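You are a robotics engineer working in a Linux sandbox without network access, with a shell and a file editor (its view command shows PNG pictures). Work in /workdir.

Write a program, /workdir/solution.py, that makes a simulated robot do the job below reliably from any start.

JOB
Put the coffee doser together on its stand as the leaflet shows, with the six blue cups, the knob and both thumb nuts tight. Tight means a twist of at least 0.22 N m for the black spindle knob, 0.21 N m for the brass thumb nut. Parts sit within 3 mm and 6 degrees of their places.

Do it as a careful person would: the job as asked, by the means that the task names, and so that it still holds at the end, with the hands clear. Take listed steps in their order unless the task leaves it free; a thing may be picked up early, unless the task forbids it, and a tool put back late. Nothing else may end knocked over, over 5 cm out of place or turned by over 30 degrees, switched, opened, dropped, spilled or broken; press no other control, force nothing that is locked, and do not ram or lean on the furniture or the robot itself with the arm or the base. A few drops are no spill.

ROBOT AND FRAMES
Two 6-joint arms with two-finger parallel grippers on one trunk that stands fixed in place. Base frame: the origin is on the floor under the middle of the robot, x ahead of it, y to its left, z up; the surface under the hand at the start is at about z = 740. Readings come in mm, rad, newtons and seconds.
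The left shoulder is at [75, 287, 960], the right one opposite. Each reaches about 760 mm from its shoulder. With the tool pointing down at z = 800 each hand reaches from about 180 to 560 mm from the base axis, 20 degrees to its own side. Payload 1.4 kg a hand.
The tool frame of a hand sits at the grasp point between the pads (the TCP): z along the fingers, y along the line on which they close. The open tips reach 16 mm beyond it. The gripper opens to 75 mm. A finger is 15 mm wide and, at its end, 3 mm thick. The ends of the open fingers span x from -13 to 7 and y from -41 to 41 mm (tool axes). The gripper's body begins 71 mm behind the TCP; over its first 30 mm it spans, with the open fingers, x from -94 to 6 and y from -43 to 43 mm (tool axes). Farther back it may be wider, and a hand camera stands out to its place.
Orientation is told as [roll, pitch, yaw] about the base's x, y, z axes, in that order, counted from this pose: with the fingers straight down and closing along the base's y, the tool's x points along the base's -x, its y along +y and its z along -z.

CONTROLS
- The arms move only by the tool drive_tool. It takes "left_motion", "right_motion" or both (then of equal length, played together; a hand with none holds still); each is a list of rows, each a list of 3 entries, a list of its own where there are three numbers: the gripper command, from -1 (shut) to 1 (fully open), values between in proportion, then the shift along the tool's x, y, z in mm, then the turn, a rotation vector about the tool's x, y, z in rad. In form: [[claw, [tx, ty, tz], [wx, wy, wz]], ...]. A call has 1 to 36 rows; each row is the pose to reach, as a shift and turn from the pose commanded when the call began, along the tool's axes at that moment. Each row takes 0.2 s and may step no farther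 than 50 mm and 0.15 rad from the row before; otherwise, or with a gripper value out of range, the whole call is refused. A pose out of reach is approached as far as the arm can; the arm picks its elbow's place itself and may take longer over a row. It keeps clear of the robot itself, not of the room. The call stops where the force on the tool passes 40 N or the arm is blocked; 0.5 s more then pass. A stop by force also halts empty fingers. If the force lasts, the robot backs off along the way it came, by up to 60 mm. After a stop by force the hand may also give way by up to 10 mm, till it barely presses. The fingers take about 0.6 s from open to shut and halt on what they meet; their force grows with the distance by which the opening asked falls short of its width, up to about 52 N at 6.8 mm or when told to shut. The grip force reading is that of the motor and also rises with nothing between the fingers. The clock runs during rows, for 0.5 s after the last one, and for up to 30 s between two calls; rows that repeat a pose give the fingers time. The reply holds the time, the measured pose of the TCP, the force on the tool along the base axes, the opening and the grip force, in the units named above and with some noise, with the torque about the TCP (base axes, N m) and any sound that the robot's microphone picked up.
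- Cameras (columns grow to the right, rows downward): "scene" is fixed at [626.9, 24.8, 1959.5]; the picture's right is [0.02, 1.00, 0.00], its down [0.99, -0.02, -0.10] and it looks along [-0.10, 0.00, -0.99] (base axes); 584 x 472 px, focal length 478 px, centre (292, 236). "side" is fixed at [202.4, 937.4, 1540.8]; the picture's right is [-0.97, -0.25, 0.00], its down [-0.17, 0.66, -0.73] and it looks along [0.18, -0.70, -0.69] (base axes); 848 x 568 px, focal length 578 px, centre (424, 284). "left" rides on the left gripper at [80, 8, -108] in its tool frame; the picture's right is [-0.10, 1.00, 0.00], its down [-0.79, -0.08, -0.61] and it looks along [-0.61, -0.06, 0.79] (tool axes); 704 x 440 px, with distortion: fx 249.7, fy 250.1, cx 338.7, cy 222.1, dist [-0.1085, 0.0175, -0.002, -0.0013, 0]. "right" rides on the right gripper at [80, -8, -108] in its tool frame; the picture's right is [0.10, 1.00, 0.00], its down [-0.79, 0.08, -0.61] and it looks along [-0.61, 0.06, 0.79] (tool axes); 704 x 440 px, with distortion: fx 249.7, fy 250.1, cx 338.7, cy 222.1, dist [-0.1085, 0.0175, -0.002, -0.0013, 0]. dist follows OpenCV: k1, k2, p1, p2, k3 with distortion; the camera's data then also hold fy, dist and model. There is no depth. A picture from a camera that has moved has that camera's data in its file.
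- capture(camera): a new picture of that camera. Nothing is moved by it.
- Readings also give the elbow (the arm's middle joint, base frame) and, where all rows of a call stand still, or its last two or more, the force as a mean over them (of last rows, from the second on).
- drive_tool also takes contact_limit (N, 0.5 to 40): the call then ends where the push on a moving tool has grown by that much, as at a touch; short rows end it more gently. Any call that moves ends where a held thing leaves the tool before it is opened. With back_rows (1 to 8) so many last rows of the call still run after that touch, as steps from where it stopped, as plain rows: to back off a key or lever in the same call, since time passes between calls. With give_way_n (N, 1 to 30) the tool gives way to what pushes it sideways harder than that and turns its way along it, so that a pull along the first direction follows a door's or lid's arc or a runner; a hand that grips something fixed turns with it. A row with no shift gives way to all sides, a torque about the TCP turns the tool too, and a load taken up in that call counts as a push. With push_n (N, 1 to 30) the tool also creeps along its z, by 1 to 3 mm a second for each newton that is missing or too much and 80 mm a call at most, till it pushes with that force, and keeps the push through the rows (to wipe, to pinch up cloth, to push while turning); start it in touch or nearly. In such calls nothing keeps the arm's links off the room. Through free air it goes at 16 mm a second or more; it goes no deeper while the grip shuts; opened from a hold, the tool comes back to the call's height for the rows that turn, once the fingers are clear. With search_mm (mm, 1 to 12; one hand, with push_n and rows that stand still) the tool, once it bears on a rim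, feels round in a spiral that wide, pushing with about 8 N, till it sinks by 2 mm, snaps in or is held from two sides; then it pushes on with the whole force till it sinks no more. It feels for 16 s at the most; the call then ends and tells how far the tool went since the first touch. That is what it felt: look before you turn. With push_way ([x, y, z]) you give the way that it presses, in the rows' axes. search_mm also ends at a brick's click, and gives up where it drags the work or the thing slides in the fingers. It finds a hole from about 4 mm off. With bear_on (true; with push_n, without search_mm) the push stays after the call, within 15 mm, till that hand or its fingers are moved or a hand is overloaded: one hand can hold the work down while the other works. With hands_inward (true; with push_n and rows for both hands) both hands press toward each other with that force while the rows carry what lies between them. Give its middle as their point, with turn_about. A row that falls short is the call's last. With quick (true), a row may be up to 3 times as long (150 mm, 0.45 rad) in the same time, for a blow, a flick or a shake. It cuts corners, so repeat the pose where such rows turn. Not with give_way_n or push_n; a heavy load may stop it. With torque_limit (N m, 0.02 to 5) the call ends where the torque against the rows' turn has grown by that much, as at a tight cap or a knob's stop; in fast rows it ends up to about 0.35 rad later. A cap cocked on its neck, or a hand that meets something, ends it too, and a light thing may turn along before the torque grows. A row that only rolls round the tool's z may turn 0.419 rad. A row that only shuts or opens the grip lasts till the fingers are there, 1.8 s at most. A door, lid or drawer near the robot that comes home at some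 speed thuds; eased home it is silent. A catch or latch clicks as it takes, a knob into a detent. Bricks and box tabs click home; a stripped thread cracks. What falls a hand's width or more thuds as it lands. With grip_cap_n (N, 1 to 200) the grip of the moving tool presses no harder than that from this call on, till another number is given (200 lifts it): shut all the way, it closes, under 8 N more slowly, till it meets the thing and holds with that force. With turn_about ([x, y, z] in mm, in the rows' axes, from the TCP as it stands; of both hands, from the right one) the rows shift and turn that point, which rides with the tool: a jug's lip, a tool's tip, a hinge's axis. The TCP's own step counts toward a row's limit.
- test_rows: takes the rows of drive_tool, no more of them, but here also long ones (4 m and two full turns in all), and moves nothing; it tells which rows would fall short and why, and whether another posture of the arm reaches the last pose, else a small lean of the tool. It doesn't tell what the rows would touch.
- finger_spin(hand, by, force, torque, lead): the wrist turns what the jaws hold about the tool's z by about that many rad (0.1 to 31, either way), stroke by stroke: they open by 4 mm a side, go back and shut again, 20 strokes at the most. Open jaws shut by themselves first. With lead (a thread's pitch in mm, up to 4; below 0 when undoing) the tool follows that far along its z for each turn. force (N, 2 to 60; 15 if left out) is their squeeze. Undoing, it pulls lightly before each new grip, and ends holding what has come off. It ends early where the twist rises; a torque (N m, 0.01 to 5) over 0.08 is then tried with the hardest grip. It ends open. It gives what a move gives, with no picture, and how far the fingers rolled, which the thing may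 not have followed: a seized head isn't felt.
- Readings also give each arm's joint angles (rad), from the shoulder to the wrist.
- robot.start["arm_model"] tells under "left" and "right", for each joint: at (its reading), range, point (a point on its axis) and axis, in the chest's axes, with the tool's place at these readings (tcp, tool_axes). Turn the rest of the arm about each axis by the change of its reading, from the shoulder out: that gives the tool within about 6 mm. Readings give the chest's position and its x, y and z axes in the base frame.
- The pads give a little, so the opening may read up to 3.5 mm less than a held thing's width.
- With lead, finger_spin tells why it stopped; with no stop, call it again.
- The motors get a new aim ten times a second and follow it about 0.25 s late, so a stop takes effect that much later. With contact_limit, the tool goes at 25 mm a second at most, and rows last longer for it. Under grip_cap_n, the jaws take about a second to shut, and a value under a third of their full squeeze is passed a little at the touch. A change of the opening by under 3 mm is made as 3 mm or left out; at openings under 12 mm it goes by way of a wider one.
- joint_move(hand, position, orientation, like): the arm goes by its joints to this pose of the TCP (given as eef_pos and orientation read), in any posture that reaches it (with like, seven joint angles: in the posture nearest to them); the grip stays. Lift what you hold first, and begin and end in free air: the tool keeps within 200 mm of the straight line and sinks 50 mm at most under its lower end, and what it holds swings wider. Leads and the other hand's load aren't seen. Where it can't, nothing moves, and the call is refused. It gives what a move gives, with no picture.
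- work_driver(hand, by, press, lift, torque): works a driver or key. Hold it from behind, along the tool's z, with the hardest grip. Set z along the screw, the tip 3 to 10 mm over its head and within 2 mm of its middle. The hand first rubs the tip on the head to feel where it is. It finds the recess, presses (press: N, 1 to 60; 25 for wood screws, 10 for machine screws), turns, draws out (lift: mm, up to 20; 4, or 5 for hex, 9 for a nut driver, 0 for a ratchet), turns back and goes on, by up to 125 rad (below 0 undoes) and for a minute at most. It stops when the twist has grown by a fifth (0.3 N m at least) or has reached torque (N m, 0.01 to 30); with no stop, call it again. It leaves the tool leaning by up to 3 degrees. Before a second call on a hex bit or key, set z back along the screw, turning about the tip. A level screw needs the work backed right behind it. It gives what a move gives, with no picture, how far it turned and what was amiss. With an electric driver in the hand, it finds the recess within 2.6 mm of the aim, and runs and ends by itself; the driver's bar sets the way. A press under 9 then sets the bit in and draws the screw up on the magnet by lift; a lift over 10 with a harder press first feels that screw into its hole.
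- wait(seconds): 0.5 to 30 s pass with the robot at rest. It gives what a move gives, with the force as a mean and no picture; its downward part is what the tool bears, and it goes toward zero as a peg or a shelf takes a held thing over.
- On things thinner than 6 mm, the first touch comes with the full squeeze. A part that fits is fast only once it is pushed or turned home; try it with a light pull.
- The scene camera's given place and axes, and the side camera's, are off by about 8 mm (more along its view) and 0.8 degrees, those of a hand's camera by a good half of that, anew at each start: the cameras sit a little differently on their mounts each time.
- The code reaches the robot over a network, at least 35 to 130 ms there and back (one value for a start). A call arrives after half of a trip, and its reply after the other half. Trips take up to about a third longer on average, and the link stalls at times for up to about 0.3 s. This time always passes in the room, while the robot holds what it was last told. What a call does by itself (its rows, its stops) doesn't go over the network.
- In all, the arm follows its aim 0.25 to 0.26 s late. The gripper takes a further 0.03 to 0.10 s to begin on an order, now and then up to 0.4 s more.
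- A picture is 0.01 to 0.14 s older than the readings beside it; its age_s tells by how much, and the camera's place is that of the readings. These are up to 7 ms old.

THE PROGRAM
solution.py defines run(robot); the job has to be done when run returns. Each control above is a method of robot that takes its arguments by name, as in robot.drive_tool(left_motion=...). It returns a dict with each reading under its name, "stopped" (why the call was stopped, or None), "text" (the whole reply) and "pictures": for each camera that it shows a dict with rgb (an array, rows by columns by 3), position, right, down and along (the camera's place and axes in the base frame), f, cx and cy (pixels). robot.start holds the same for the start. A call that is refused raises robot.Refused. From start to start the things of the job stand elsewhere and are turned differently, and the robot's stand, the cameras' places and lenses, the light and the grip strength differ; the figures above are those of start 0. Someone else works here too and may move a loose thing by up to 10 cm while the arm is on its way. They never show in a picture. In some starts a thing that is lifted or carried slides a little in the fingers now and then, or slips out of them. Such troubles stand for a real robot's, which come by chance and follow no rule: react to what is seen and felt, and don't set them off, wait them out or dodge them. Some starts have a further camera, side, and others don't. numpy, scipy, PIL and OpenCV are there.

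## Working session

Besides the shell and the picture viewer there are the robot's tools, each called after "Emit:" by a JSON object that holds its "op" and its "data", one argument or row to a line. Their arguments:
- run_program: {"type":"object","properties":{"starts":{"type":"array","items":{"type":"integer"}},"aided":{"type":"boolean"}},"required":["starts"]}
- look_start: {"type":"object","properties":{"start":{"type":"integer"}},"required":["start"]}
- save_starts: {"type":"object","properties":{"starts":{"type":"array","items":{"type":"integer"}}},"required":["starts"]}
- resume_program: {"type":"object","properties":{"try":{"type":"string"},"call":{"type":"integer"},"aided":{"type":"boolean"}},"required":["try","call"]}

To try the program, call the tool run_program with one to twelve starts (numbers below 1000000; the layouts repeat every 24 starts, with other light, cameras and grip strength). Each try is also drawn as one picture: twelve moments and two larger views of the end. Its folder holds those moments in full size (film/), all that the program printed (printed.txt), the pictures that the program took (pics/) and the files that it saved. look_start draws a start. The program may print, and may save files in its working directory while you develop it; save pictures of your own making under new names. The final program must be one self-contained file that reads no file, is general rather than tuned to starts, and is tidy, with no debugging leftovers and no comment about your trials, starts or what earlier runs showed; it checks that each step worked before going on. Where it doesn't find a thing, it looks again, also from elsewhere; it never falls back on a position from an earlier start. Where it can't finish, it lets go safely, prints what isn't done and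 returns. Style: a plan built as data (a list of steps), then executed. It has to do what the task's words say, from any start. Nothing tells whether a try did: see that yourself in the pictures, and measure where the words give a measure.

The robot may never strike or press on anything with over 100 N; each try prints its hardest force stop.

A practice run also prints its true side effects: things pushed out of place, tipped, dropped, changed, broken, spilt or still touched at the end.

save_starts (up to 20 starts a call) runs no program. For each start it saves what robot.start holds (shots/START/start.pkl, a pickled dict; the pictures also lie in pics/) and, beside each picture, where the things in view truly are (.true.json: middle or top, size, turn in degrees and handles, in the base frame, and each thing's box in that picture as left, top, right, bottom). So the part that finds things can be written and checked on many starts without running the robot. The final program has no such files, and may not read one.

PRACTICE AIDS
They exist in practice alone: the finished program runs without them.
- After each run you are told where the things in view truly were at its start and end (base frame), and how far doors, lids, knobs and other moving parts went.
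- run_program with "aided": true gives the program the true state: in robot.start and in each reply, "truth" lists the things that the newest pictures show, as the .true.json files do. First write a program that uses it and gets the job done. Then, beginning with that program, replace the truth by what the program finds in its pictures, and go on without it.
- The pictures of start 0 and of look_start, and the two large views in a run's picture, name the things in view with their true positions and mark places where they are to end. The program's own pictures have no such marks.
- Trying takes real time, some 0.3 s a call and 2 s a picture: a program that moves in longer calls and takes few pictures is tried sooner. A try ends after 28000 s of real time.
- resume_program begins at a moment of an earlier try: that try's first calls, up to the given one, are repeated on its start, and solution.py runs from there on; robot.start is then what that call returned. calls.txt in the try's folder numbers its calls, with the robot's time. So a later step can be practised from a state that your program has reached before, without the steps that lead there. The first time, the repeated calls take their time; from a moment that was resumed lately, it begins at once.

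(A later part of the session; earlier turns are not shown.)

```bash
cd /workdir; cat src/e_arm.py src/f_bench.py
```

```text
# ---------------------------------------------------------------- one arm

OPEN = 75.0
FRICTION = np.array([7.4, 13.0, 8.0, 8.0, 9.2, 7.0]) * 1e-3       # how far each joint trails its command
PLAY = np.array([2.4, 0, 0, 0, 1.2, 0]) * 1e-3                    # how far its reading runs ahead of it
STIFFNESS = np.array([80.0, 80.0, 80.0, 40.0, 10.0, 10.0])        # N m / rad
MID_POSTURE = np.array([0, 0.7, 1.2, 1.0, 1.57, 0])
# What may differ between read and true pose: the joints' zeros, sag and gain, the tool's seat and the shoulder's.
FLAW_SIZES = np.r_[[0.04] * 6, [0.01] * 6, [0.01] * 6, 3, 3, 3, [0.01] * 3, 15, 15, 4, 0.008, 0.008, 0.02]


class Trouble(Exception):
    """A step went wrong in a way that a new attempt may mend."""


def gravity(side, q, load):
    """The torque that the arm's weight and its load put on each joint."""
    tool, points, axes = chain(side, q)
    centres = [(points[..., k, :] + points[..., k + 1, :]) / 2 for k in (1, 2, 3)]
    centres += [origin(tool) - 110 * tool[..., :3, 2] - 35 * tool[..., :3, 0], origin(tool)]
    torque = 0
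    for centre, mass, last in zip(centres, (1.5, 1.0, 0.7, 0.9, load), (1, 2, 3, 5, 5)):
        lever = np.cross(centre[..., None, :] - points, -UP * 9.81e-3 * mass)
        torque = torque + (axes * lever).sum(-1) * (np.arange(6) <= last)
    return torque


def flawed(side, q, load, flaws):
    """The tool's true pose at these readings."""
    zero, sag, gain, seat, base = np.moveaxis(flaws.reshape(flaws.shape[:-1] + (5, 6)), -2, 0)
    tool = chain(side, q + zero + sag * gravity(side, q, load) + gain * (q - MID_POSTURE))[0]
    mount = shift(*shoulder(side))
    return twisted(mount, base) @ inv(mount) @ tool @ twisted(np.eye(4), seat)


def eased(count):
    """Shares of a way for so many rows, with a soft start and a softer end."""
    u = np.arange(1, count + 1) / count
    return np.clip(u + (np.sin(np.pi * u) * 0.15 - np.sin(2 * np.pi * u) * 0.07), 0, 1)


class Arm:
    """Moves one arm by true poses: it learns how its readings err and makes up for the joints' friction."""

    def __init__(self, robot, hand):
        self.robot, self.hand, self.side = robot, hand, SIDE[hand]
        self.flaws, self.flaw_doubt = np.zeros(30), np.diag(FLAW_SIZES ** 2)
        self.sightings, self.latest = [], None
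        self.mount = nominal_mount(self.side)
        self.opening, self.load, self.held, self.hold, self.least_gap = OPEN, 0.0, None, None, 0.0
        self.bias, self.drag = np.zeros(6), np.zeros(6)
        self.aim = self.q = np.delete(robot.start[hand + '_joint angles'], 2)
        self.read(robot.start)

    def read(self, reply):
        q = np.delete(reply[self.hand + '_joint angles'], 2)
        position = origin(chain(self.side, q)[0])
        J = jacobian(self.side, q, position)[:3]
        q = q + np.linalg.solve(J.T @ J + 1.2e5 * np.eye(6), J.T @ (reply[self.hand + '_eef_pos'] - position))
        pulled = np.abs(self.aim - q) > 0.002
        self.q = np.where(pulled, q - PLAY * np.sign(self.aim - q), np.clip(self.q, q - PLAY, q + PLAY))
        self.gap = reply[self.hand + '_finger_gap']
        self.reply, self.reading = reply, q

    # ---- read and true poses

    def pose_at(self, q):
        T = flawed(self.side, q, self.load, self.flaws)
        if self.latest is None:
            return T
        seen_at, rest = self.latest
        return twisted(T, rest * np.exp(-(norm(q - seen_at)[..., None] / 0.8) ** 2))

    def pose(self):
        return self.pose_at(self.q)

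    def skeleton(self):
        """Points along the middle of the arm and the hand."""
        tool, joints, _ = chain(self.side, self.q)
        corners = [*joints[1:5], *apply(tool, [(-44, 0, -90), (0, 0, -20)])]
        return np.vstack([segment(a, b, 30)[0] for a, b in zip(corners, corners[1:])] + [origin(tool @ self.mount)])

    def joints_for(self, T):
        read = T
        for _ in range(4):
            q = solve_joints(self.side, read)
            read = chain(self.side, q)[0] @ inv(self.pose_at(q)) @ T
        return solve_joints(self.side, read)

    def true_joints(self, q):
        T = self.pose_at(q)
        T[..., :3, 3] = origin(chain(self.side, q)[0])
        return solve_joints(self.side, T)

    def margin(self, q):
        return np.minimum(joint_margin(q), joint_margin(self.true_joints(q)))

    def camera_model(self, q, load):
        """The camera's pose at these readings, and how it changes with each flaw."""
        T = flawed(self.side, q, load, self.flaws) @ self.mount
        nudged = flawed(self.side, q, load, self.flaws + np.diag(FLAW_SIZES * 1e-3)) @ self.mount
        return T, between(T, nudged).T / (FLAW_SIZES * 1e-3)

    def camera_doubt(self):
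        J = self.camera_model(self.q, self.load)[1]
        return J @ self.flaw_doubt @ J.T + spread(0.8, 0.8, 0.8, 0.004, 0.004, 0.004)

    def learn(self, camera, information):
        """Fits the arm's flaws anew, with one more picture that tells where its camera truly is."""
        scatter = spread(0.5, 0.5, 0.5, 0.002, 0.002, 0.002)
        self.sightings.append((self.q, self.load, camera, information @ np.linalg.inv(np.eye(6) + scatter @ information)))
        for _ in range(3 if len(self.sightings) < 8 else 1):
            H, b = np.diag(FLAW_SIZES ** -2.0), -self.flaws / FLAW_SIZES ** 2
            for q, load, seen, weight in self.sightings:
                T, J = self.camera_model(q, load)
                miss = between(T, seen)
                if len(self.sightings) > 7:
                    weight = weight / max(1.0, miss @ weight @ miss / 20)
                H, b = H + J.T @ weight @ J, b + J.T @ weight @ miss
            self.flaw_doubt = np.linalg.inv(H)
            self.flaws = self.flaws + self.flaw_doubt @ b
        self.latest = self.q, between(flawed(self.side, self.q, self.load, self.flaws), camera @ inv(self.mount))

    # ---- moving

    def send(self, aims, openings, **options):
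        """Commands the joints through these angles, a row each."""
        for i in range(0, len(aims), 36):
            rows = inv(chain(self.side, self.aim)[0]) @ chain(self.side, np.array(aims[i:i + 36]))[0]
            motion = [[float(np.clip(2 * opening / OPEN - 1, -1, 1)), twist[:3].tolist(), twist[3:].tolist()]
                      for opening, twist in zip(openings[i:], between(np.eye(4), rows))]
            try:
                reply = self.robot.drive_tool(**{self.hand + '_motion': motion}, **options)
            except self.robot.Refused as refusal:
                raise Trouble(f'a move of the {self.hand} arm was refused: {refusal}')
            self.aim, self.opening = np.array(aims[i:i + 36][-1]), openings[i:i + 36][-1]
            self.read(reply)
            if self.reply['stopped']:
                self.aim = self.reading
                raise Trouble(f'the {self.hand} arm was stopped: {self.reply["stopped"]}')
            if self.held and not self.grips():
                raise Trouble(f'the {self.held.name} has slipped out')

    def grips(self):
        return self.gap > self.least_gap

    def set_fingers(self, opening):
        self.send([self.aim] * 3, [opening] * 3)

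    def rest(self, seconds):
        self.read(self.robot.wait(seconds=seconds))

    def anchor(self):
        """Commands the present pose outright, so that the command is known again.  Only for free air."""
        self.aim, T = self.q.copy(), chain(self.side, self.q)[0]
        angles = Rotation.from_matrix((T @ DOWN)[:3, :3]).as_euler('xyz')
        self.read(self.robot.joint_move(hand=self.hand, position=origin(T).tolist(), orientation=angles.tolist()))

    def give(self, q, wrench):
        """How far beyond these angles the joints must be commanded to bear the load and exert the wrench."""
        J = jacobian(self.side, q, origin(chain(self.side, q)[0]))
        wrench = (np.asarray(wrench, float) + np.r_[UP * 9.81 * self.load, 0, 0, 0]) * [1e-3, 1e-3, 1e-3, 1, 1, 1]
        return self.bias + (wrench[..., None, :] @ J)[..., 0, :] / STIFFNESS

    def drive(self, path, opening=None, wrench=None, rest=2, **options):
        """Sets the fingers, then takes the joints along the path of readings, commanding each ahead by its friction.

        `wrench` is what the tool is to exert; without one it is taken to move through free air.  Where the elbow's
        true angle parts from its reading, as near full stretch, the arm goes slowly so that the hand keeps its way."""
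        path, start = np.array(path), self.q
        opening = self.opening if opening is None else opening
        aims, before, last = [self.aim] * (opening != self.opening), self.q, self.aim
        stops = np.vstack([start, path])
        drifts = np.abs(np.diff((self.true_joints(stops) - stops)[:, 2]))
        for q, give, drift in zip(path, self.give(path, np.zeros(6) if wrench is None else wrench), drifts):
            self.drag = np.clip(self.drag + (q - before) / 0.002, -1, 1)
            aim = np.clip(q + give + FRICTION * self.drag, JOINT_LOW, JOINT_HIGH)
            step = between(chain(self.side, last)[0], chain(self.side, aim)[0])
            count = int(max(norm(step[:3]) / 45, norm(step[3:]) / 0.14, drift / 0.01)) + 1
            aims += [last + (aim - last) * (k + 1) / count for k in range(count)]
            before, last = q, aim
        self.send(aims + [last] * rest, [opening] * (len(aims) + rest), **options)
        DEBUG.drive(self, start, path, wrench)  #dbg
        if wrench is None:
            self.bias = self.bias + 0.3 * np.clip(path[-1] - self.q, -0.02, 0.02) * (np.abs(self.q - start) > 0.01)

    def line(self, goal, speed=20.0, start=None):
        """The path of readings along a straight line, at about `speed` mm a row."""
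        start = self.pose() if start is None else start
        way = between(start, goal)
        count = int(max(norm(way[:3]), 300 * norm(way[3:])) / speed) + 2
        return self.joints_for(twisted(start, eased(count)[:, None] * way))

    def settle(self, goal, point, within=0.5, tries=8):
        """Nudges the joints, the wrist's most of all, till a point of the tool is where `goal` has it."""
        target = apply(goal, [point])[0]
        weights = np.array([1, 1, 0.3, 40, 40, 40]) ** 2
        for i in range(tries + 1):
            pose = self.pose()
            at = apply(pose, [point])[0]
            miss = np.r_[target - at, between(pose, goal)[3:]]
            if i == tries or (norm(miss[:2]) < within and abs(miss[2]) < 3 * within and norm(miss[3:]) < 0.015):
                return norm(miss[:2])
            J = jacobian(self.side, self.q, at)
            best = None
            for moving in ([3], [4], [3, 4], [3, 4, 5], [0, 3, 4, 5], [2, 3, 4, 5], [1, 2, 3, 4, 5], [0, 1, 2, 3, 4, 5]):
                step = np.zeros(6)
                step[moving] = np.linalg.solve((J[:, moving].T * weights) @ J[:, moving], (J[:, moving].T * weights) @ miss)
                cost = weights @ (J @ step - miss) ** 2 + (weights @ (0.002 * J[:, moving]) ** 2).sum()
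                if best is None or cost < best[0]:
                    best = cost, step
            step, lag = best[1], self.aim - self.q - self.give(self.q, np.zeros(6))
            way = np.sign(step) * (np.abs(step) > 0.0008)
            aim = np.where(way == 0, self.aim, self.aim + step + way * np.maximum(0.75 * FRICTION - way * lag, 0))
            self.drag = np.where(way == 0, self.drag, way)
            self.send([aim] * 2, [self.opening] * 2)


# ---------------------------------------------------------------- looking at the bench

WORK_AREA = (150, 860, -620, 690)
SURE = {'stand': 1.2, 'leaflet': 1.0, 'holder': 1.75, 'hopper': 1.05}
DOUBTS = {'loose': spread(3, 3, 0, 0, 0, 0.04), 'placed': spread(0.4, 0.4, 0.3, 0.003, 0.003, 0.02),
          'held': spread(0.8, 0.8, 0.8, 0.015, 0.015, 0.02)}
SLIDE = spread(5, 0.5, 5, 0.01, 0.1, 0.01)
ASTRAY = spread(10, 10, 10, 0.035, 0.035, 0.02)
Fit = namedtuple('Fit', 'quality camera poses support information')


def sure(name):
    """The score from which such a thing counts as seen."""
    return SURE.get(name, 1.8)


class Bench:
    """What is known of the things on the table, and the ways of finding it out."""

    def __init__(self, robot):
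        self.robot, self.things, self.table_colours = robot, [], {}
        self.arms = [Arm(robot, hand) for hand in SIDE]
        self.denied, self.attempt = [], 0

    def all(self, name, state=None):
        return [thing for thing in self.things if thing.name == name and state in (None, thing.state)]

    def one(self, name):
        return self.all(name)[0]

    def others(self, thing):
        return [other for other in self.things if other is not thing]

    def was_denied(self, thing):
        """Whether a hand's camera has once failed to show such a thing at that place."""
        return any(other.name == thing.name and norm(other.middle() - thing.middle()) < 20 for other in self.denied)

    def picture(self, camera):
        view = View(self.robot.capture(camera=camera)['pictures'][camera])
        view.table_colour = self.table_colours.get(camera)
        return view

    # ---- the scene camera

    def overview(self):
        """A picture of the scene, with the camera's pose fitted to the known things."""
        view = self.picture('scene')
        if view.table_colour is None:
            view.table_colour = self.table_colours['scene'] = view.measure_table()
        known = [thing for thing in self.things if thing.name in GRIPS or thing.name == 'stand']
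        adjust(view, known, {}, spread(4, 4, 4, 0.004, 0.004, 0.004), (2, 1.5, 1, 1))
        return view

    def guess(self, view, name, spots, count=1, without=None):
        """The likeliest places on the table for such a thing, besides the known ones, as (score, thing), best first."""
        things, rest, yaws = self.others(without), shift(z=TABLE), [0.0]
        if name == 'leaflet':
            rest, yaws = rest @ turn(0, np.pi / 2), np.arange(-12, 13, 3) * DEG
        elif name == 'stand':
            yaws = np.arange(-8, 9, 4) * DEG
        elif name == 'bridge':
            yaws = np.arange(0, 180, 6) * DEG
        if name != 'hopper':
            return search(view, name, rest, spots, yaws, things, count)
        things = [thing for thing in things if thing.name != 'holder']
        found = search(view, name, rest, spots, yaws, things, 3)
        hints = found + search(view, 'holder', rest, spots, yaws, things, 3)
        found += [self.hopper_in_holder(view, origin(hint.pose), things) for _, hint in hints]
        found.sort(key=lambda f: 0.5 * self.was_denied(f[1]) - f[0])
        return [f for i, f in enumerate(found) if not collides(f[1], things + [better for _, better in found[:i]])][:count]

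    def hopper_in_holder(self, view, place, things):
        """The hopper and the holder under it show only dimly, so they are scored together."""
        hopper = Thing('hopper', shift(*place[:2], TABLE + 6))
        score = polish(view, hopper, things, False)
        holder = Thing('holder', upright(*origin(hopper.pose)[:2], TABLE, yaw_of(self.one('stand').pose)))
        return score + min(polish(view, holder, things, False), 1.4) - 0.8, hopper

    def find(self, view, name, spots, count=1, without=None):
        found = self.guess(view, name, spots, count, without)
        print('   find', name, [(round(float(s), 2), origin(t.pose).round(1).tolist()) for s, t in found])  #dbg
        return [thing for score, thing in found if score > sure(name)]

    def take_stock(self, view):
        """Looks for whatever is still missing."""
        for name, kind in KINDS.items():
            if len(self.all(name)) < kind.count:
                spots = grid(*WORK_AREA, 7 if name in ('bridge', 'leaflet') else 4)
                self.things += self.find(view, name, spots, kind.count - len(self.all(name)))

    def gone(self, view):
        """The loose things that have left their places, of those that the arms don't hide from the scene camera."""
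        eye, links, gone = origin(view.pose), np.vstack([arm.skeleton() for arm in self.arms]), []
        for thing in self.things:
            if thing.state == 'loose' and norm(np.cross(unit(thing.middle() - eye), links - eye)).min() > 60 + thing.size:
                probe = Thing(thing.name, thing.pose)
                score = polish(view, probe, self.others(thing), False)
                if score < sure(thing.name) - 0.3 or norm(origin(probe.pose) - origin(thing.pose)) > 8:
                    print('   gone', thing.name, origin(thing.pose), round(score, 2), origin(probe.pose))  #dbg
                    gone.append(thing)
        return gone

    def survey(self):
        """Forgets the things that are gone, and looks for them anew."""
        view = self.overview()
        for thing in self.gone(view):
            self.things.remove(thing)
        self.take_stock(view)

    # ---- the hands' cameras

    def hand_view(self, arm):
        view = self.picture(arm.hand)
        view.mount, view.gap, view.pose = arm.mount, arm.gap, arm.pose() @ arm.mount
        return view

    def shows(self, view, thing, instead_of=None):
        """Whether the picture shows the thing where it is thought to be; None if too little of it is in sight."""
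        things = self.others(instead_of or thing)
        if len(visible_edges(view, thing, things)[0]) < 0.3 * len(visible_edges(view, thing, None)[0]) + 4:
            return None
        found = share(adjust(view, [thing], {}, STILL, (1,), things)[0], [thing])
        score = likeness(view, thing, np.zeros((1, 3)), things)[0] + 3 * found
        if score < 2.6: print('   shows', thing.name, round(score, 2), round(found, 2))  #dbg
        return bool(score > (1.7 if thing.name == 'hopper' else 2.25))

    def search_for(self, view, thing, pivot, doubt):
        """Moves the thing about the pivot, within a wide covariance, if the picture shows it clearly better so."""
        things, fits = self.others(thing), []
        for move in (np.eye(4), lock_on(view, [thing], pivot, doubt, things)):
            probe = Thing(thing.name, move @ thing.pose)
            support = adjust(view, [probe], {probe: DOUBTS['held']}, STILL, (2, 1.5, 1, 1), things)[0]
            fits.append((share(support, [probe]), probe.pose))
        moved = between(pivot, fits[1][1] @ inv(fits[0][1]) @ pivot)
        print('   slide', fits[0][0], fits[1][0], between(fits[0][1], fits[1][1]) * [1, 1, 1, 1e3, 1e3, 1e3]) if fits[1][0] > fits[0][0] + 0.03 else 0  #dbg
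        if fits[1][0] > fits[0][0] + 0.06 + 0.02 * min(moved @ np.linalg.solve(doubt + DOUBTS['held'], moved), 10):
            print('   SLID')  #dbg
            thing.pose = fits[1][1]

    def follow_slide(self, arm, view):
        """Finds the held thing anew if it has slid between the pads."""
        tool = view.pose @ inv(arm.mount)
        axes = np.kron(np.eye(2), tool[:3, :3])
        arm.held.pose = tool @ inv(arm.hold)
        self.search_for(view, arm.held, tool, axes @ SLIDE @ axes.T)
        arm.hold = inv(arm.held.pose) @ tool

    def fit_view(self, arm, view, doubts, doubt):
        """Fits the camera and the things near it to the picture, and leaves all as it was."""
        camera = view.pose
        near = [thing for thing in self.things if thing.name not in ('leaflet', 'platform', 'holder')
                and norm(thing.middle() - origin(camera)) < 330 + 2 * thing.size]
        doubts = {**{thing: DOUBTS[thing.state] for thing in near if thing.state in DOUBTS}, **doubts}
        before = {thing: thing.pose for thing in near}
        if doubt[3:, 3:].trace() > 0.02 ** 2:
            view.pose = inv(lock_on(view, [thing for thing in near if thing is not arm.held], camera, doubt)) @ camera
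        if arm.held:
            arm.held.pose = view.pose @ inv(arm.mount) @ inv(arm.hold)
        support, information = adjust(view, near, doubts, doubt, others=[t for t in self.things if t not in near])
        firm = [thing for thing in near if thing.state in ('fixed', 'placed') and thing in support]
        quality = share(support, firm) if sum(len(support[thing]) for thing in firm) > 80 else None
        fit = Fit(quality, view.pose, {thing: thing.pose for thing in support}, support, information)
        view.pose = camera
        for thing in near:
            thing.pose = before[thing]
        return fit

    def look(self, arm, doubts=None, view=None):
        """Takes a picture with the hand's camera and learns from it the hand's pose and those of the things in sight."""
        for patient in (True, False):
            view, doubt = view or self.hand_view(arm), arm.camera_doubt()
            if arm.held:
                self.follow_slide(arm, view)
            fit = self.fit_view(arm, view, doubts or {}, doubt)
            if fit.quality is not None and fit.quality < 0.55:
                wide = self.fit_view(arm, view, doubts or {}, doubt + ASTRAY)
                print('   wide', fit.quality, wide.quality)  #dbg
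                fit = wide if (wide.quality or 0) > fit.quality + 0.06 else fit
            surprise = between(view.pose, fit.camera)
            if not patient or surprise @ np.linalg.solve(doubt + ASTRAY / 16, surprise) < 16:
                break
            print('   surprise', surprise * [1, 1, 1, 1e3, 1e3, 1e3])  #dbg
            arm.rest(3.0)
            view = None
        predicted = view.pose  #dbg
        view.pose, view.support = fit.camera, fit.support
        seen = [thing for thing in fit.poses if share(fit.support, [thing]) > (0.3 if thing.name == 'hopper' else 0.4)]
        for thing in seen:
            thing.pose = fit.poses[thing]
        if arm.held in seen:
            arm.hold = inv(arm.held.pose) @ view.pose @ inv(arm.mount)
        if any(thing is not arm.held for thing in seen):
            arm.learn(view.pose, fit.information)
        DEBUG.look(self, arm, view, predicted)  #dbg
        return view
```

```bash
cd /workdir; cat src/g_planner.py src/h_skills.py
```

```text
# ---------------------------------------------------------------- keeping clear of things

@lru_cache
def hand_surfaces(step):
    return (np.vstack([hull.surface(step) for hull in FINGER]), np.vstack([hull.surface(2.5 * step) for hull in BODY]),
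            CAMERA_CASE.surface(2 * step))


def hand_cloud(arm, opening, step):
    """Points on the hand in its tool frame, and the room that each of them needs."""
    finger, body, case = hand_surfaces(step)
    stalk = segment(apply(arm.mount, [(0, 0, -14)])[0], (0, 0, -150), 10)[0]
    points = np.vstack([apply(f, finger) for f in finger_frames(opening)] + [body, stalk, apply(arm.mount, case)])
    return points, np.r_[np.tile(3 * ramp(finger[:, 2], -10, -50), 2), [3] * len(body), [6] * len(stalk), [1] * len(case)]


@lru_cache
def skin(name):
    """Points on all the edges of such a thing."""
    return np.vstack([points for solid in KINDS[name].solids for points, _ in solid.edges(UP * 1e4, 6.0)])


def clearance(arm, q, opening, things, step=4.0, carried=None):
    """How near the arm comes to the table and to each of the things at each of these readings, up to 20 mm."""
    points, room = hand_cloud(arm, opening, step)
    if carried is not None:
        points, room = np.vstack([points, carried]), np.r_[room, np.zeros(len(carried))]
    tool = arm.pose_at(q)
    read, joints, _ = chain(arm.side, q)
    shares = np.linspace(0, 1, 4)[:, None]
    links = [joints[:, k, None] + shares * (joints[:, k + 1, None] - joints[:, k, None]) * 0.8 ** (k == 2) for k in (2, 3)]
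    points = np.concatenate([apply(tool, points), apply(tool @ inv(read), np.concatenate(links, 1))], 1)
    room = np.r_[room, [45] * 8]
    low, high = points.min(0) - room[:, None], points.max(0) + room[:, None]
    gaps = [(points[..., 2] - TABLE - room).min(1)]
    for thing in things:
        extra = 10 if thing.name in ('platform', 'leaflet') else 0
        body = apply(thing.pose, skin(thing.name))
        start, end = body.min(0) - 22 - extra, body.max(0) + 22 + extra
        some = np.flatnonzero(((high > start) & (low < end)).all(1))
        P, needs = points[:, some], room[some, None]
        poses, which = np.nonzero(((P > start - needs) & (P < end + needs)).all(2))
        P, gap = thing.local(P[poses, which]), np.full(len(q), 20.0)
        P[:, 2] = np.where(P[:, 2] > thing.low, np.maximum(P[:, 2], thing.waist), P[:, 2])
        np.minimum.at(gap, poses, np.min([solid.distance(P) for solid in thing.solids], 0) - needs[which, 0] - extra)
        gaps.append(gap)
    return np.array(gaps).T


def within_reach(arm, T, margin=0.06):
    """The pose, drawn toward the shoulder as far as the arm needs."""
    inward = unit((shoulder(arm.side) - origin(T)) * [1, 1, 0])
    poses = shift(*(np.arange(0, 400, 4)[:, None] * inward).T) @ T
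    fits = arm.margin(arm.joints_for(poses)) > margin
    return poses[fits.argmax()]


def route(arm, goal, things):
    """A path of readings to the goal that passes above all things."""
    start, end, routes = arm.pose(), arm.joints_for(goal), []
    carried = apply(inv(arm.hold), skin(arm.held.name)) if arm.held else None
    things = [thing for thing in things if thing is not arm.held]
    hang = 50 if arm.held else 20
    lowest = 0 if norm((origin(goal) - origin(start))[:2]) < 60 else TABLE + 100 + hang
    for height in (lowest, 900, 930, 960, 990, 1020, 1060, 1100):
        tops = [arm.joints_for(within_reach(arm, shift(z=max(height - T[2, 3], 0)) @ T)) if T[2, 3] < height else q
                for T, q in ((start, arm.q), (goal, end))]
        stops = np.array([arm.q, *tops, end])
        ends = between(arm.pose_at(stops[:-1]), arm.pose_at(stops[1:]))
        marks = np.r_[0, np.cumsum(np.maximum(norm(ends[:, :3]), 280 * norm(ends[:, 3:])) + 1e-6)]
        along = marks[-1] * eased(int(marks[-1] / 28) + 3)
        path = np.stack([np.interp(along, marks, joint) for joint in stops.T], 1)
        dense = np.vstack([arm.q, np.stack([(np.vstack([arm.q, path[:-1]]) + path) / 2, path], 1).reshape(-1, 6)])
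        gaps = clearance(arm, dense, max(arm.gap, arm.opening), things, 8.0, carried)
        away = np.r_[0, np.c_[(np.r_[0, along[:-1]] + along) / 2, along].ravel()][:, None]
        wanted = np.minimum(np.minimum(gaps[0] - 2 + 0.2 * away, gaps[-1] - 2 + 0.2 * (marks[-1] - away)), 18)
        routes.append((min((gaps - wanted).min(), 1000 * joint_margin(stops[1:3]).min()), path))
        if routes[-1][0] >= 0:
            break
    lack, path = max(routes, key=lambda r: r[0])
    if lack < 0: print('   route lacks', lack)  #dbg
    if lack < -12:
        raise Trouble(f'the {arm.hand} arm has no free way')
    return path


# ---------------------------------------------------------------- choosing grasps

# width: what the pads meet.  tip: the fingertips' height over the part's foot.  top: where the gripped face ends.
# room: how much wider the fingers pass.  mass is in kg.
# spots: the ways to grip, as x and y on the part, extra height, roll in degrees, and cost.
Grip = namedtuple('Grip', 'width tip top room mass spots')
CENTRE = [(0, 0, 0, 0, 0)]
GRIPS = {
    'plate': Grip(26.0, 12.5, 22.0, 9, 0.26, CENTRE),
    'rotor': Grip(37.8, 14.0, 36.0, 9, 0.33, CENTRE),
    'cup': Grip(32.8, 17.0, 36.0, 8, 0.02, CENTRE + [(0, 0, 10, 0, 1), (0, 0, 18, 0, 4)]),
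    'disc': Grip(31.4, 9.5, 24.0, 9, 0.26, CENTRE),
    'spacer': Grip(21.2, 20.0, 45.0, 9, 0.02, CENTRE + [(0, 0, 13, 0, 1)]),
    'knob': Grip(39.0, 7.0, 21.0, 11, 0.03, CENTRE + [(0, 0, 4, 0, 1), (0, 0, 7.5, 0, 4)]),
    'bridge': Grip(46.2, 2.5, 12.0, 8, 0.3, [(x, 0, 0, roll, abs(x) / 25 + abs(roll) / 4)
                                              for x in (-45, -32, -20, 20) for roll in (-4, 0, 4)]),
    'nut': Grip(27.6, 3.5, 15.0, 10, 0.05, CENTRE + [(0, 0, 3, 0, 1), (0, 0, 5, 0, 4)]),
    'hopper': Grip(3.0, 68.0, 84.0, 17, 0.05, [(0, 39, 0, 0, 0), (0, -39, 0, 0, 0)]),
    'lid': Grip(22.4, 15.0, 31.0, 10, 0.05, CENTRE + [(0, 0, 6, 0, 1), (0, 0, 9.5, 0, 4)]),
}
LEANS = np.array([8, 16, 23, 30, 35, 40, 44, 47, 50, 53, 56, 58, 60, 62, 64]) * DEG
YAWS = np.arange(36) * 10 * DEG
Grasp = namedtuple('Grasp', 'cost thing arm hold goal')


@lru_cache
def holds_of(name):
    """The tool's poses in the part's frame, by lean, spot and yaw."""
    grip, poses = GRIPS[name], []
    for lean, (x, y, z, roll, _) in product(LEANS, grip.spots):
        R = turn(0, roll * DEG) @ pointing(0, lean)
        lowest = min(apply(R @ finger, [PAD_BACK, TIP])[:, 2].min() for finger in finger_frames(grip.width))
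        ahead, aside, _ = apply(R, [(-1, 0, 14.6 - max((grip.top - grip.tip - z) / 2, 4.5))])[0]
        poses.append(turn(2, YAWS) @ shift(x - ahead, y - aside, grip.tip + z - lowest) @ R)
    return np.reshape(poses, (len(LEANS), len(grip.spots), len(YAWS), 4, 4))


def hold_costs(arm, name):
    """What each hold costs in itself: infinite where the hand is in the part's way."""
    grip = GRIPS[name]
    costs = ((LEANS[:, None, None] - 20 * DEG) / (25 * DEG)) ** 2 + np.array(grip.spots)[:, 4:] + 0 * YAWS
    if name == 'bridge':
        costs[..., np.arange(36) % 18 > 0] = np.inf
    if name != 'hopper':
        points, room = hand_cloud(arm, grip.width + grip.room, 4.0)
        gaps = Thing(name, np.eye(4)).distance(apply(holds_of(name)[:, :, 0], points)) - room
        costs[gaps.min(-1) < 0] = np.inf
    return costs


def reach_costs(arm, tools, rise):
    """What these poses cost the arm if it has to get so much higher too: infinite where it can't."""
    q = arm.joints_for(tools)
    margin = np.minimum(arm.margin(q), arm.margin(arm.joints_for(shift(z=rise) @ tools)) + 0.02)
    costs = 4 * np.exp(-np.maximum(margin, 0) / 0.12) + 0.5 * q[..., 5] ** 2 + 0.5 * (q[..., 4] - 1.57) ** 2
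    return np.where(margin > 0.03, costs, np.inf)


def place_costs(arm, name, pose, things, rise, wanted=True):
    """What each hold costs with the part at this pose: infinite where it is out of reach or hits something."""
    tools, grip = pose @ holds_of(name), GRIPS[name]
    costs = np.where(wanted, reach_costs(arm, tools, rise), np.inf)
    fits = np.isfinite(costs)
    if fits.any():
        near = [thing for thing in things if norm(thing.middle() - origin(pose)) < thing.size + 300]
        gaps = clearance(arm, arm.joints_for(tools[fits]), grip.width + grip.room, near)
        crowding = 4 * np.exp(-gaps[:, 1:] / 3).sum(1) + 2 * np.exp(-gaps[:, 0] / 3)
        costs[fits] += np.where(gaps.min(1) > 0.5, crowding, np.inf)
    return costs


def pick_costs(bench, part, things):
    """For each arm, what each hold costs with the part where it lies among these things."""
    own = {arm: hold_costs(arm, part.name) for arm in bench.arms}
    things = [thing for thing in things if thing is not part]
    return {arm: own[arm] + place_costs(arm, part.name, part.pose, things, 25, own[arm] < np.inf) for arm in own}


def least(costs):
    return min(arm_costs.min() for arm_costs in costs.values())


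def turned_costs(costs):
    """The costs of the holds for each turn of the part in place."""
    return np.array([np.roll(costs, -k, -1) for k in range(len(YAWS))])


def like_turns(name):
    """For each turn of a part: 0 if it leaves the part looking the same, else infinite."""
    return np.where(np.arange(len(YAWS)) % (round(KINDS[name].period / YAWS[1]) or 1) == 0, 0, np.inf)


def best_grasp(thing, arm, at_start, at_goal, goal, turn_costs):
    """The cheapest hold that serves at both ends, where the part may end turned at these costs."""
    total = at_start + turned_costs(at_goal) + turn_costs[:, None, None, None]
    k, *index = np.unravel_index(total.argmin(), total.shape)
    return Grasp(total.min(), thing, arm, holds_of(thing.name)[tuple(index)], goal @ turn(2, YAWS[k]))


def free_spots(bench, view, thing):
    """Places on the table with room for the part, and what its nearness to other things costs there at each turn."""
    spots = np.vstack([grid(200, 640, -520, 560, 35), origin(thing.pose)[:2]])
    poses = shift(*spots.T, TABLE)[:, None] @ turn(2, YAWS if thing.name == 'bridge' else YAWS[:1])
    rim = outline(thing.solids, UP * 1e4, thing.size / 5)[0] * [1, 1, 0]
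    points = apply(poses, np.vstack([rim, rim / 2, rim + 14 * unit(rim)]) + 2 * UP)
    gaps = np.min([other.distance(points + UP * other.waist * (other.name == 'hopper')).min(-1)
                   for other in bench.others(thing)], 0)
    bare = (view.colour_score('table', view.pixels(points)) > 0.5) | (thing.distance(points) < 12)
    costs = np.where((gaps > 0) & (bare.mean(-1) > 0.95), 3 * np.exp(-gaps / 15), np.inf)
    return [(pose[0], cost + 0 * YAWS) for pose, cost in zip(poses, costs) if np.isfinite(cost).any()]


def best_stopover(bench, thing, at_start, at_goal=None, away=0, ghosts=()):
    """The cheapest way to a place on the table, at least so far away, from which the part can go on in a new hold.

    `at_start` and `at_goal` hold each arm's costs.  `ghosts` are parts that will be there later."""
    name, holds, things = thing.name, holds_of(thing.name), [*bench.others(thing), *ghosts]
    spots = [spot for spot in free_spots(bench, bench.overview(), thing) if norm(origin(spot[0]) - origin(thing.pose)) >= away]

    def plan(pose, turn_costs, at_stop):
        if at_goal:
            turn_costs = turn_costs + np.min([(turned_costs(at_stop[arm]) + at_goal[arm]).min((1, 2, 3)) for arm in at_goal], 0)
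        return min((best_grasp(thing, arm, at_start[arm], at_stop[arm], pose, turn_costs) for arm in at_start), key=cost_of)

    def roughly(spot):
        return plan(*spot, {arm: reach_costs(arm, spot[0] @ holds, 0) for arm in bench.arms}).cost

    plans = [plan(*spot, {arm: place_costs(arm, name, spot[0], things, 30) for arm in bench.arms})
             for spot in sorted(spots, key=roughly)[:6]]
    return min(plans, key=cost_of, default=Grasp(np.inf, thing, None, None, None))


def cost_of(grasp):
    return grasp.cost


# ---------------------------------------------------------------- getting about and getting ready

def parking_pose(arm):
    return shift(*shoulder(arm.side)) @ turn(2, arm.side * 83 * DEG) @ shift(260, 0, 70) @ pointing(0, 12 * DEG)


def parked(arm):
    return norm(origin(arm.pose()) - origin(parking_pose(arm))) < 60


def park(bench, arm):
    if not parked(arm):
        arm.drive(route(arm, parking_pose(arm), bench.things))


def travel(bench, arm, goal):
    for other in bench.arms:
        if other is not arm:
            park(bench, other)
    arm.drive(route(arm, goal, bench.things))


def stand_back(bench):
    """Takes both arms out of the scene camera's way."""
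    for arm in bench.arms:
        park(bench, arm)


def hunt(bench, name):
    """Looks for a missing part with the scene camera, then with the hands' cameras from over the table."""
    stand_back(bench)
    bench.survey()
    for arm, yaw in product(bench.arms, (-45, -10, 25)):
        if bench.all(name, 'loose'):
            return
        arm.opening = OPEN
        pose = upright(*shoulder(arm.side), arm.side * yaw * DEG) @ shift(400, 0, 50) @ pointing(0, 12 * DEG)
        travel(bench, arm, within_reach(arm, pose, 0.2))
        x, y, _ = origin(pose)
        bench.things += bench.find(bench.look(arm), name, grid(max(x - 250, 170), x + 330, y - 280, y + 280, 4))
    if not bench.all(name, 'loose'):
        raise Trouble(f'the {name} is nowhere to be seen')


def calibrate(bench, arm):
    """Looks at the stand from several postures, to learn where the camera sits and how the arm's readings err."""
    stand = origin(bench.one('stand').pose)
    towards = np.arctan2(*(stand - shoulder(arm.side))[1::-1])
    for i, (ahead, aside, height, yaw, lean) in enumerate([
            (-30, 0, 250, 0, 12), (-40, 90, 200, -35, 30), (-130, 0, 150, 0, 35), (-40, -90, 200, 35, 30),
            (-150, -120, 130, 50, 8), (-150, 120, 130, -50, 8), (20, 0, 190, 0, 42)]):
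        pose = upright(*stand, towards) @ shift(ahead, aside, height) @ pointing(yaw * DEG, lean * DEG)
        travel(bench, arm, within_reach(arm, pose, 0.2 if i else 0.3))
        view = None
        if i == 0:
            arm.rest(1.5)
            view = bench.hand_view(arm)
            arm.mount = view.mount = find_mount(view, arm.mount)
            view.pose = arm.pose() @ arm.mount
            print('   mount', between(nominal_mount(arm.side), arm.mount) * [1, 1, 1, 1e3, 1e3, 1e3])  #dbg
        view = bench.look(arm, view=view)
        if i == 0:
            bench.table_colours[arm.hand] = view.measure_table(bench.things)


def prepare(bench):
    bench.things = [Thing('platform', np.eye(4))]
    for arm in bench.arms:
        park(bench, arm)
        arm.anchor()
    bench.take_stock(bench.overview())
    if not bench.all('stand'):
        raise Trouble('the stand is nowhere to be seen')
    for arm in bench.arms[::-1]:
        calibrate(bench, arm)
    bench.one('platform').pose = shift(*np.mean([arm.flaws[24:26] for arm in bench.arms], 0))
    DEBUG.save(bench, 'ready')  #dbg
```

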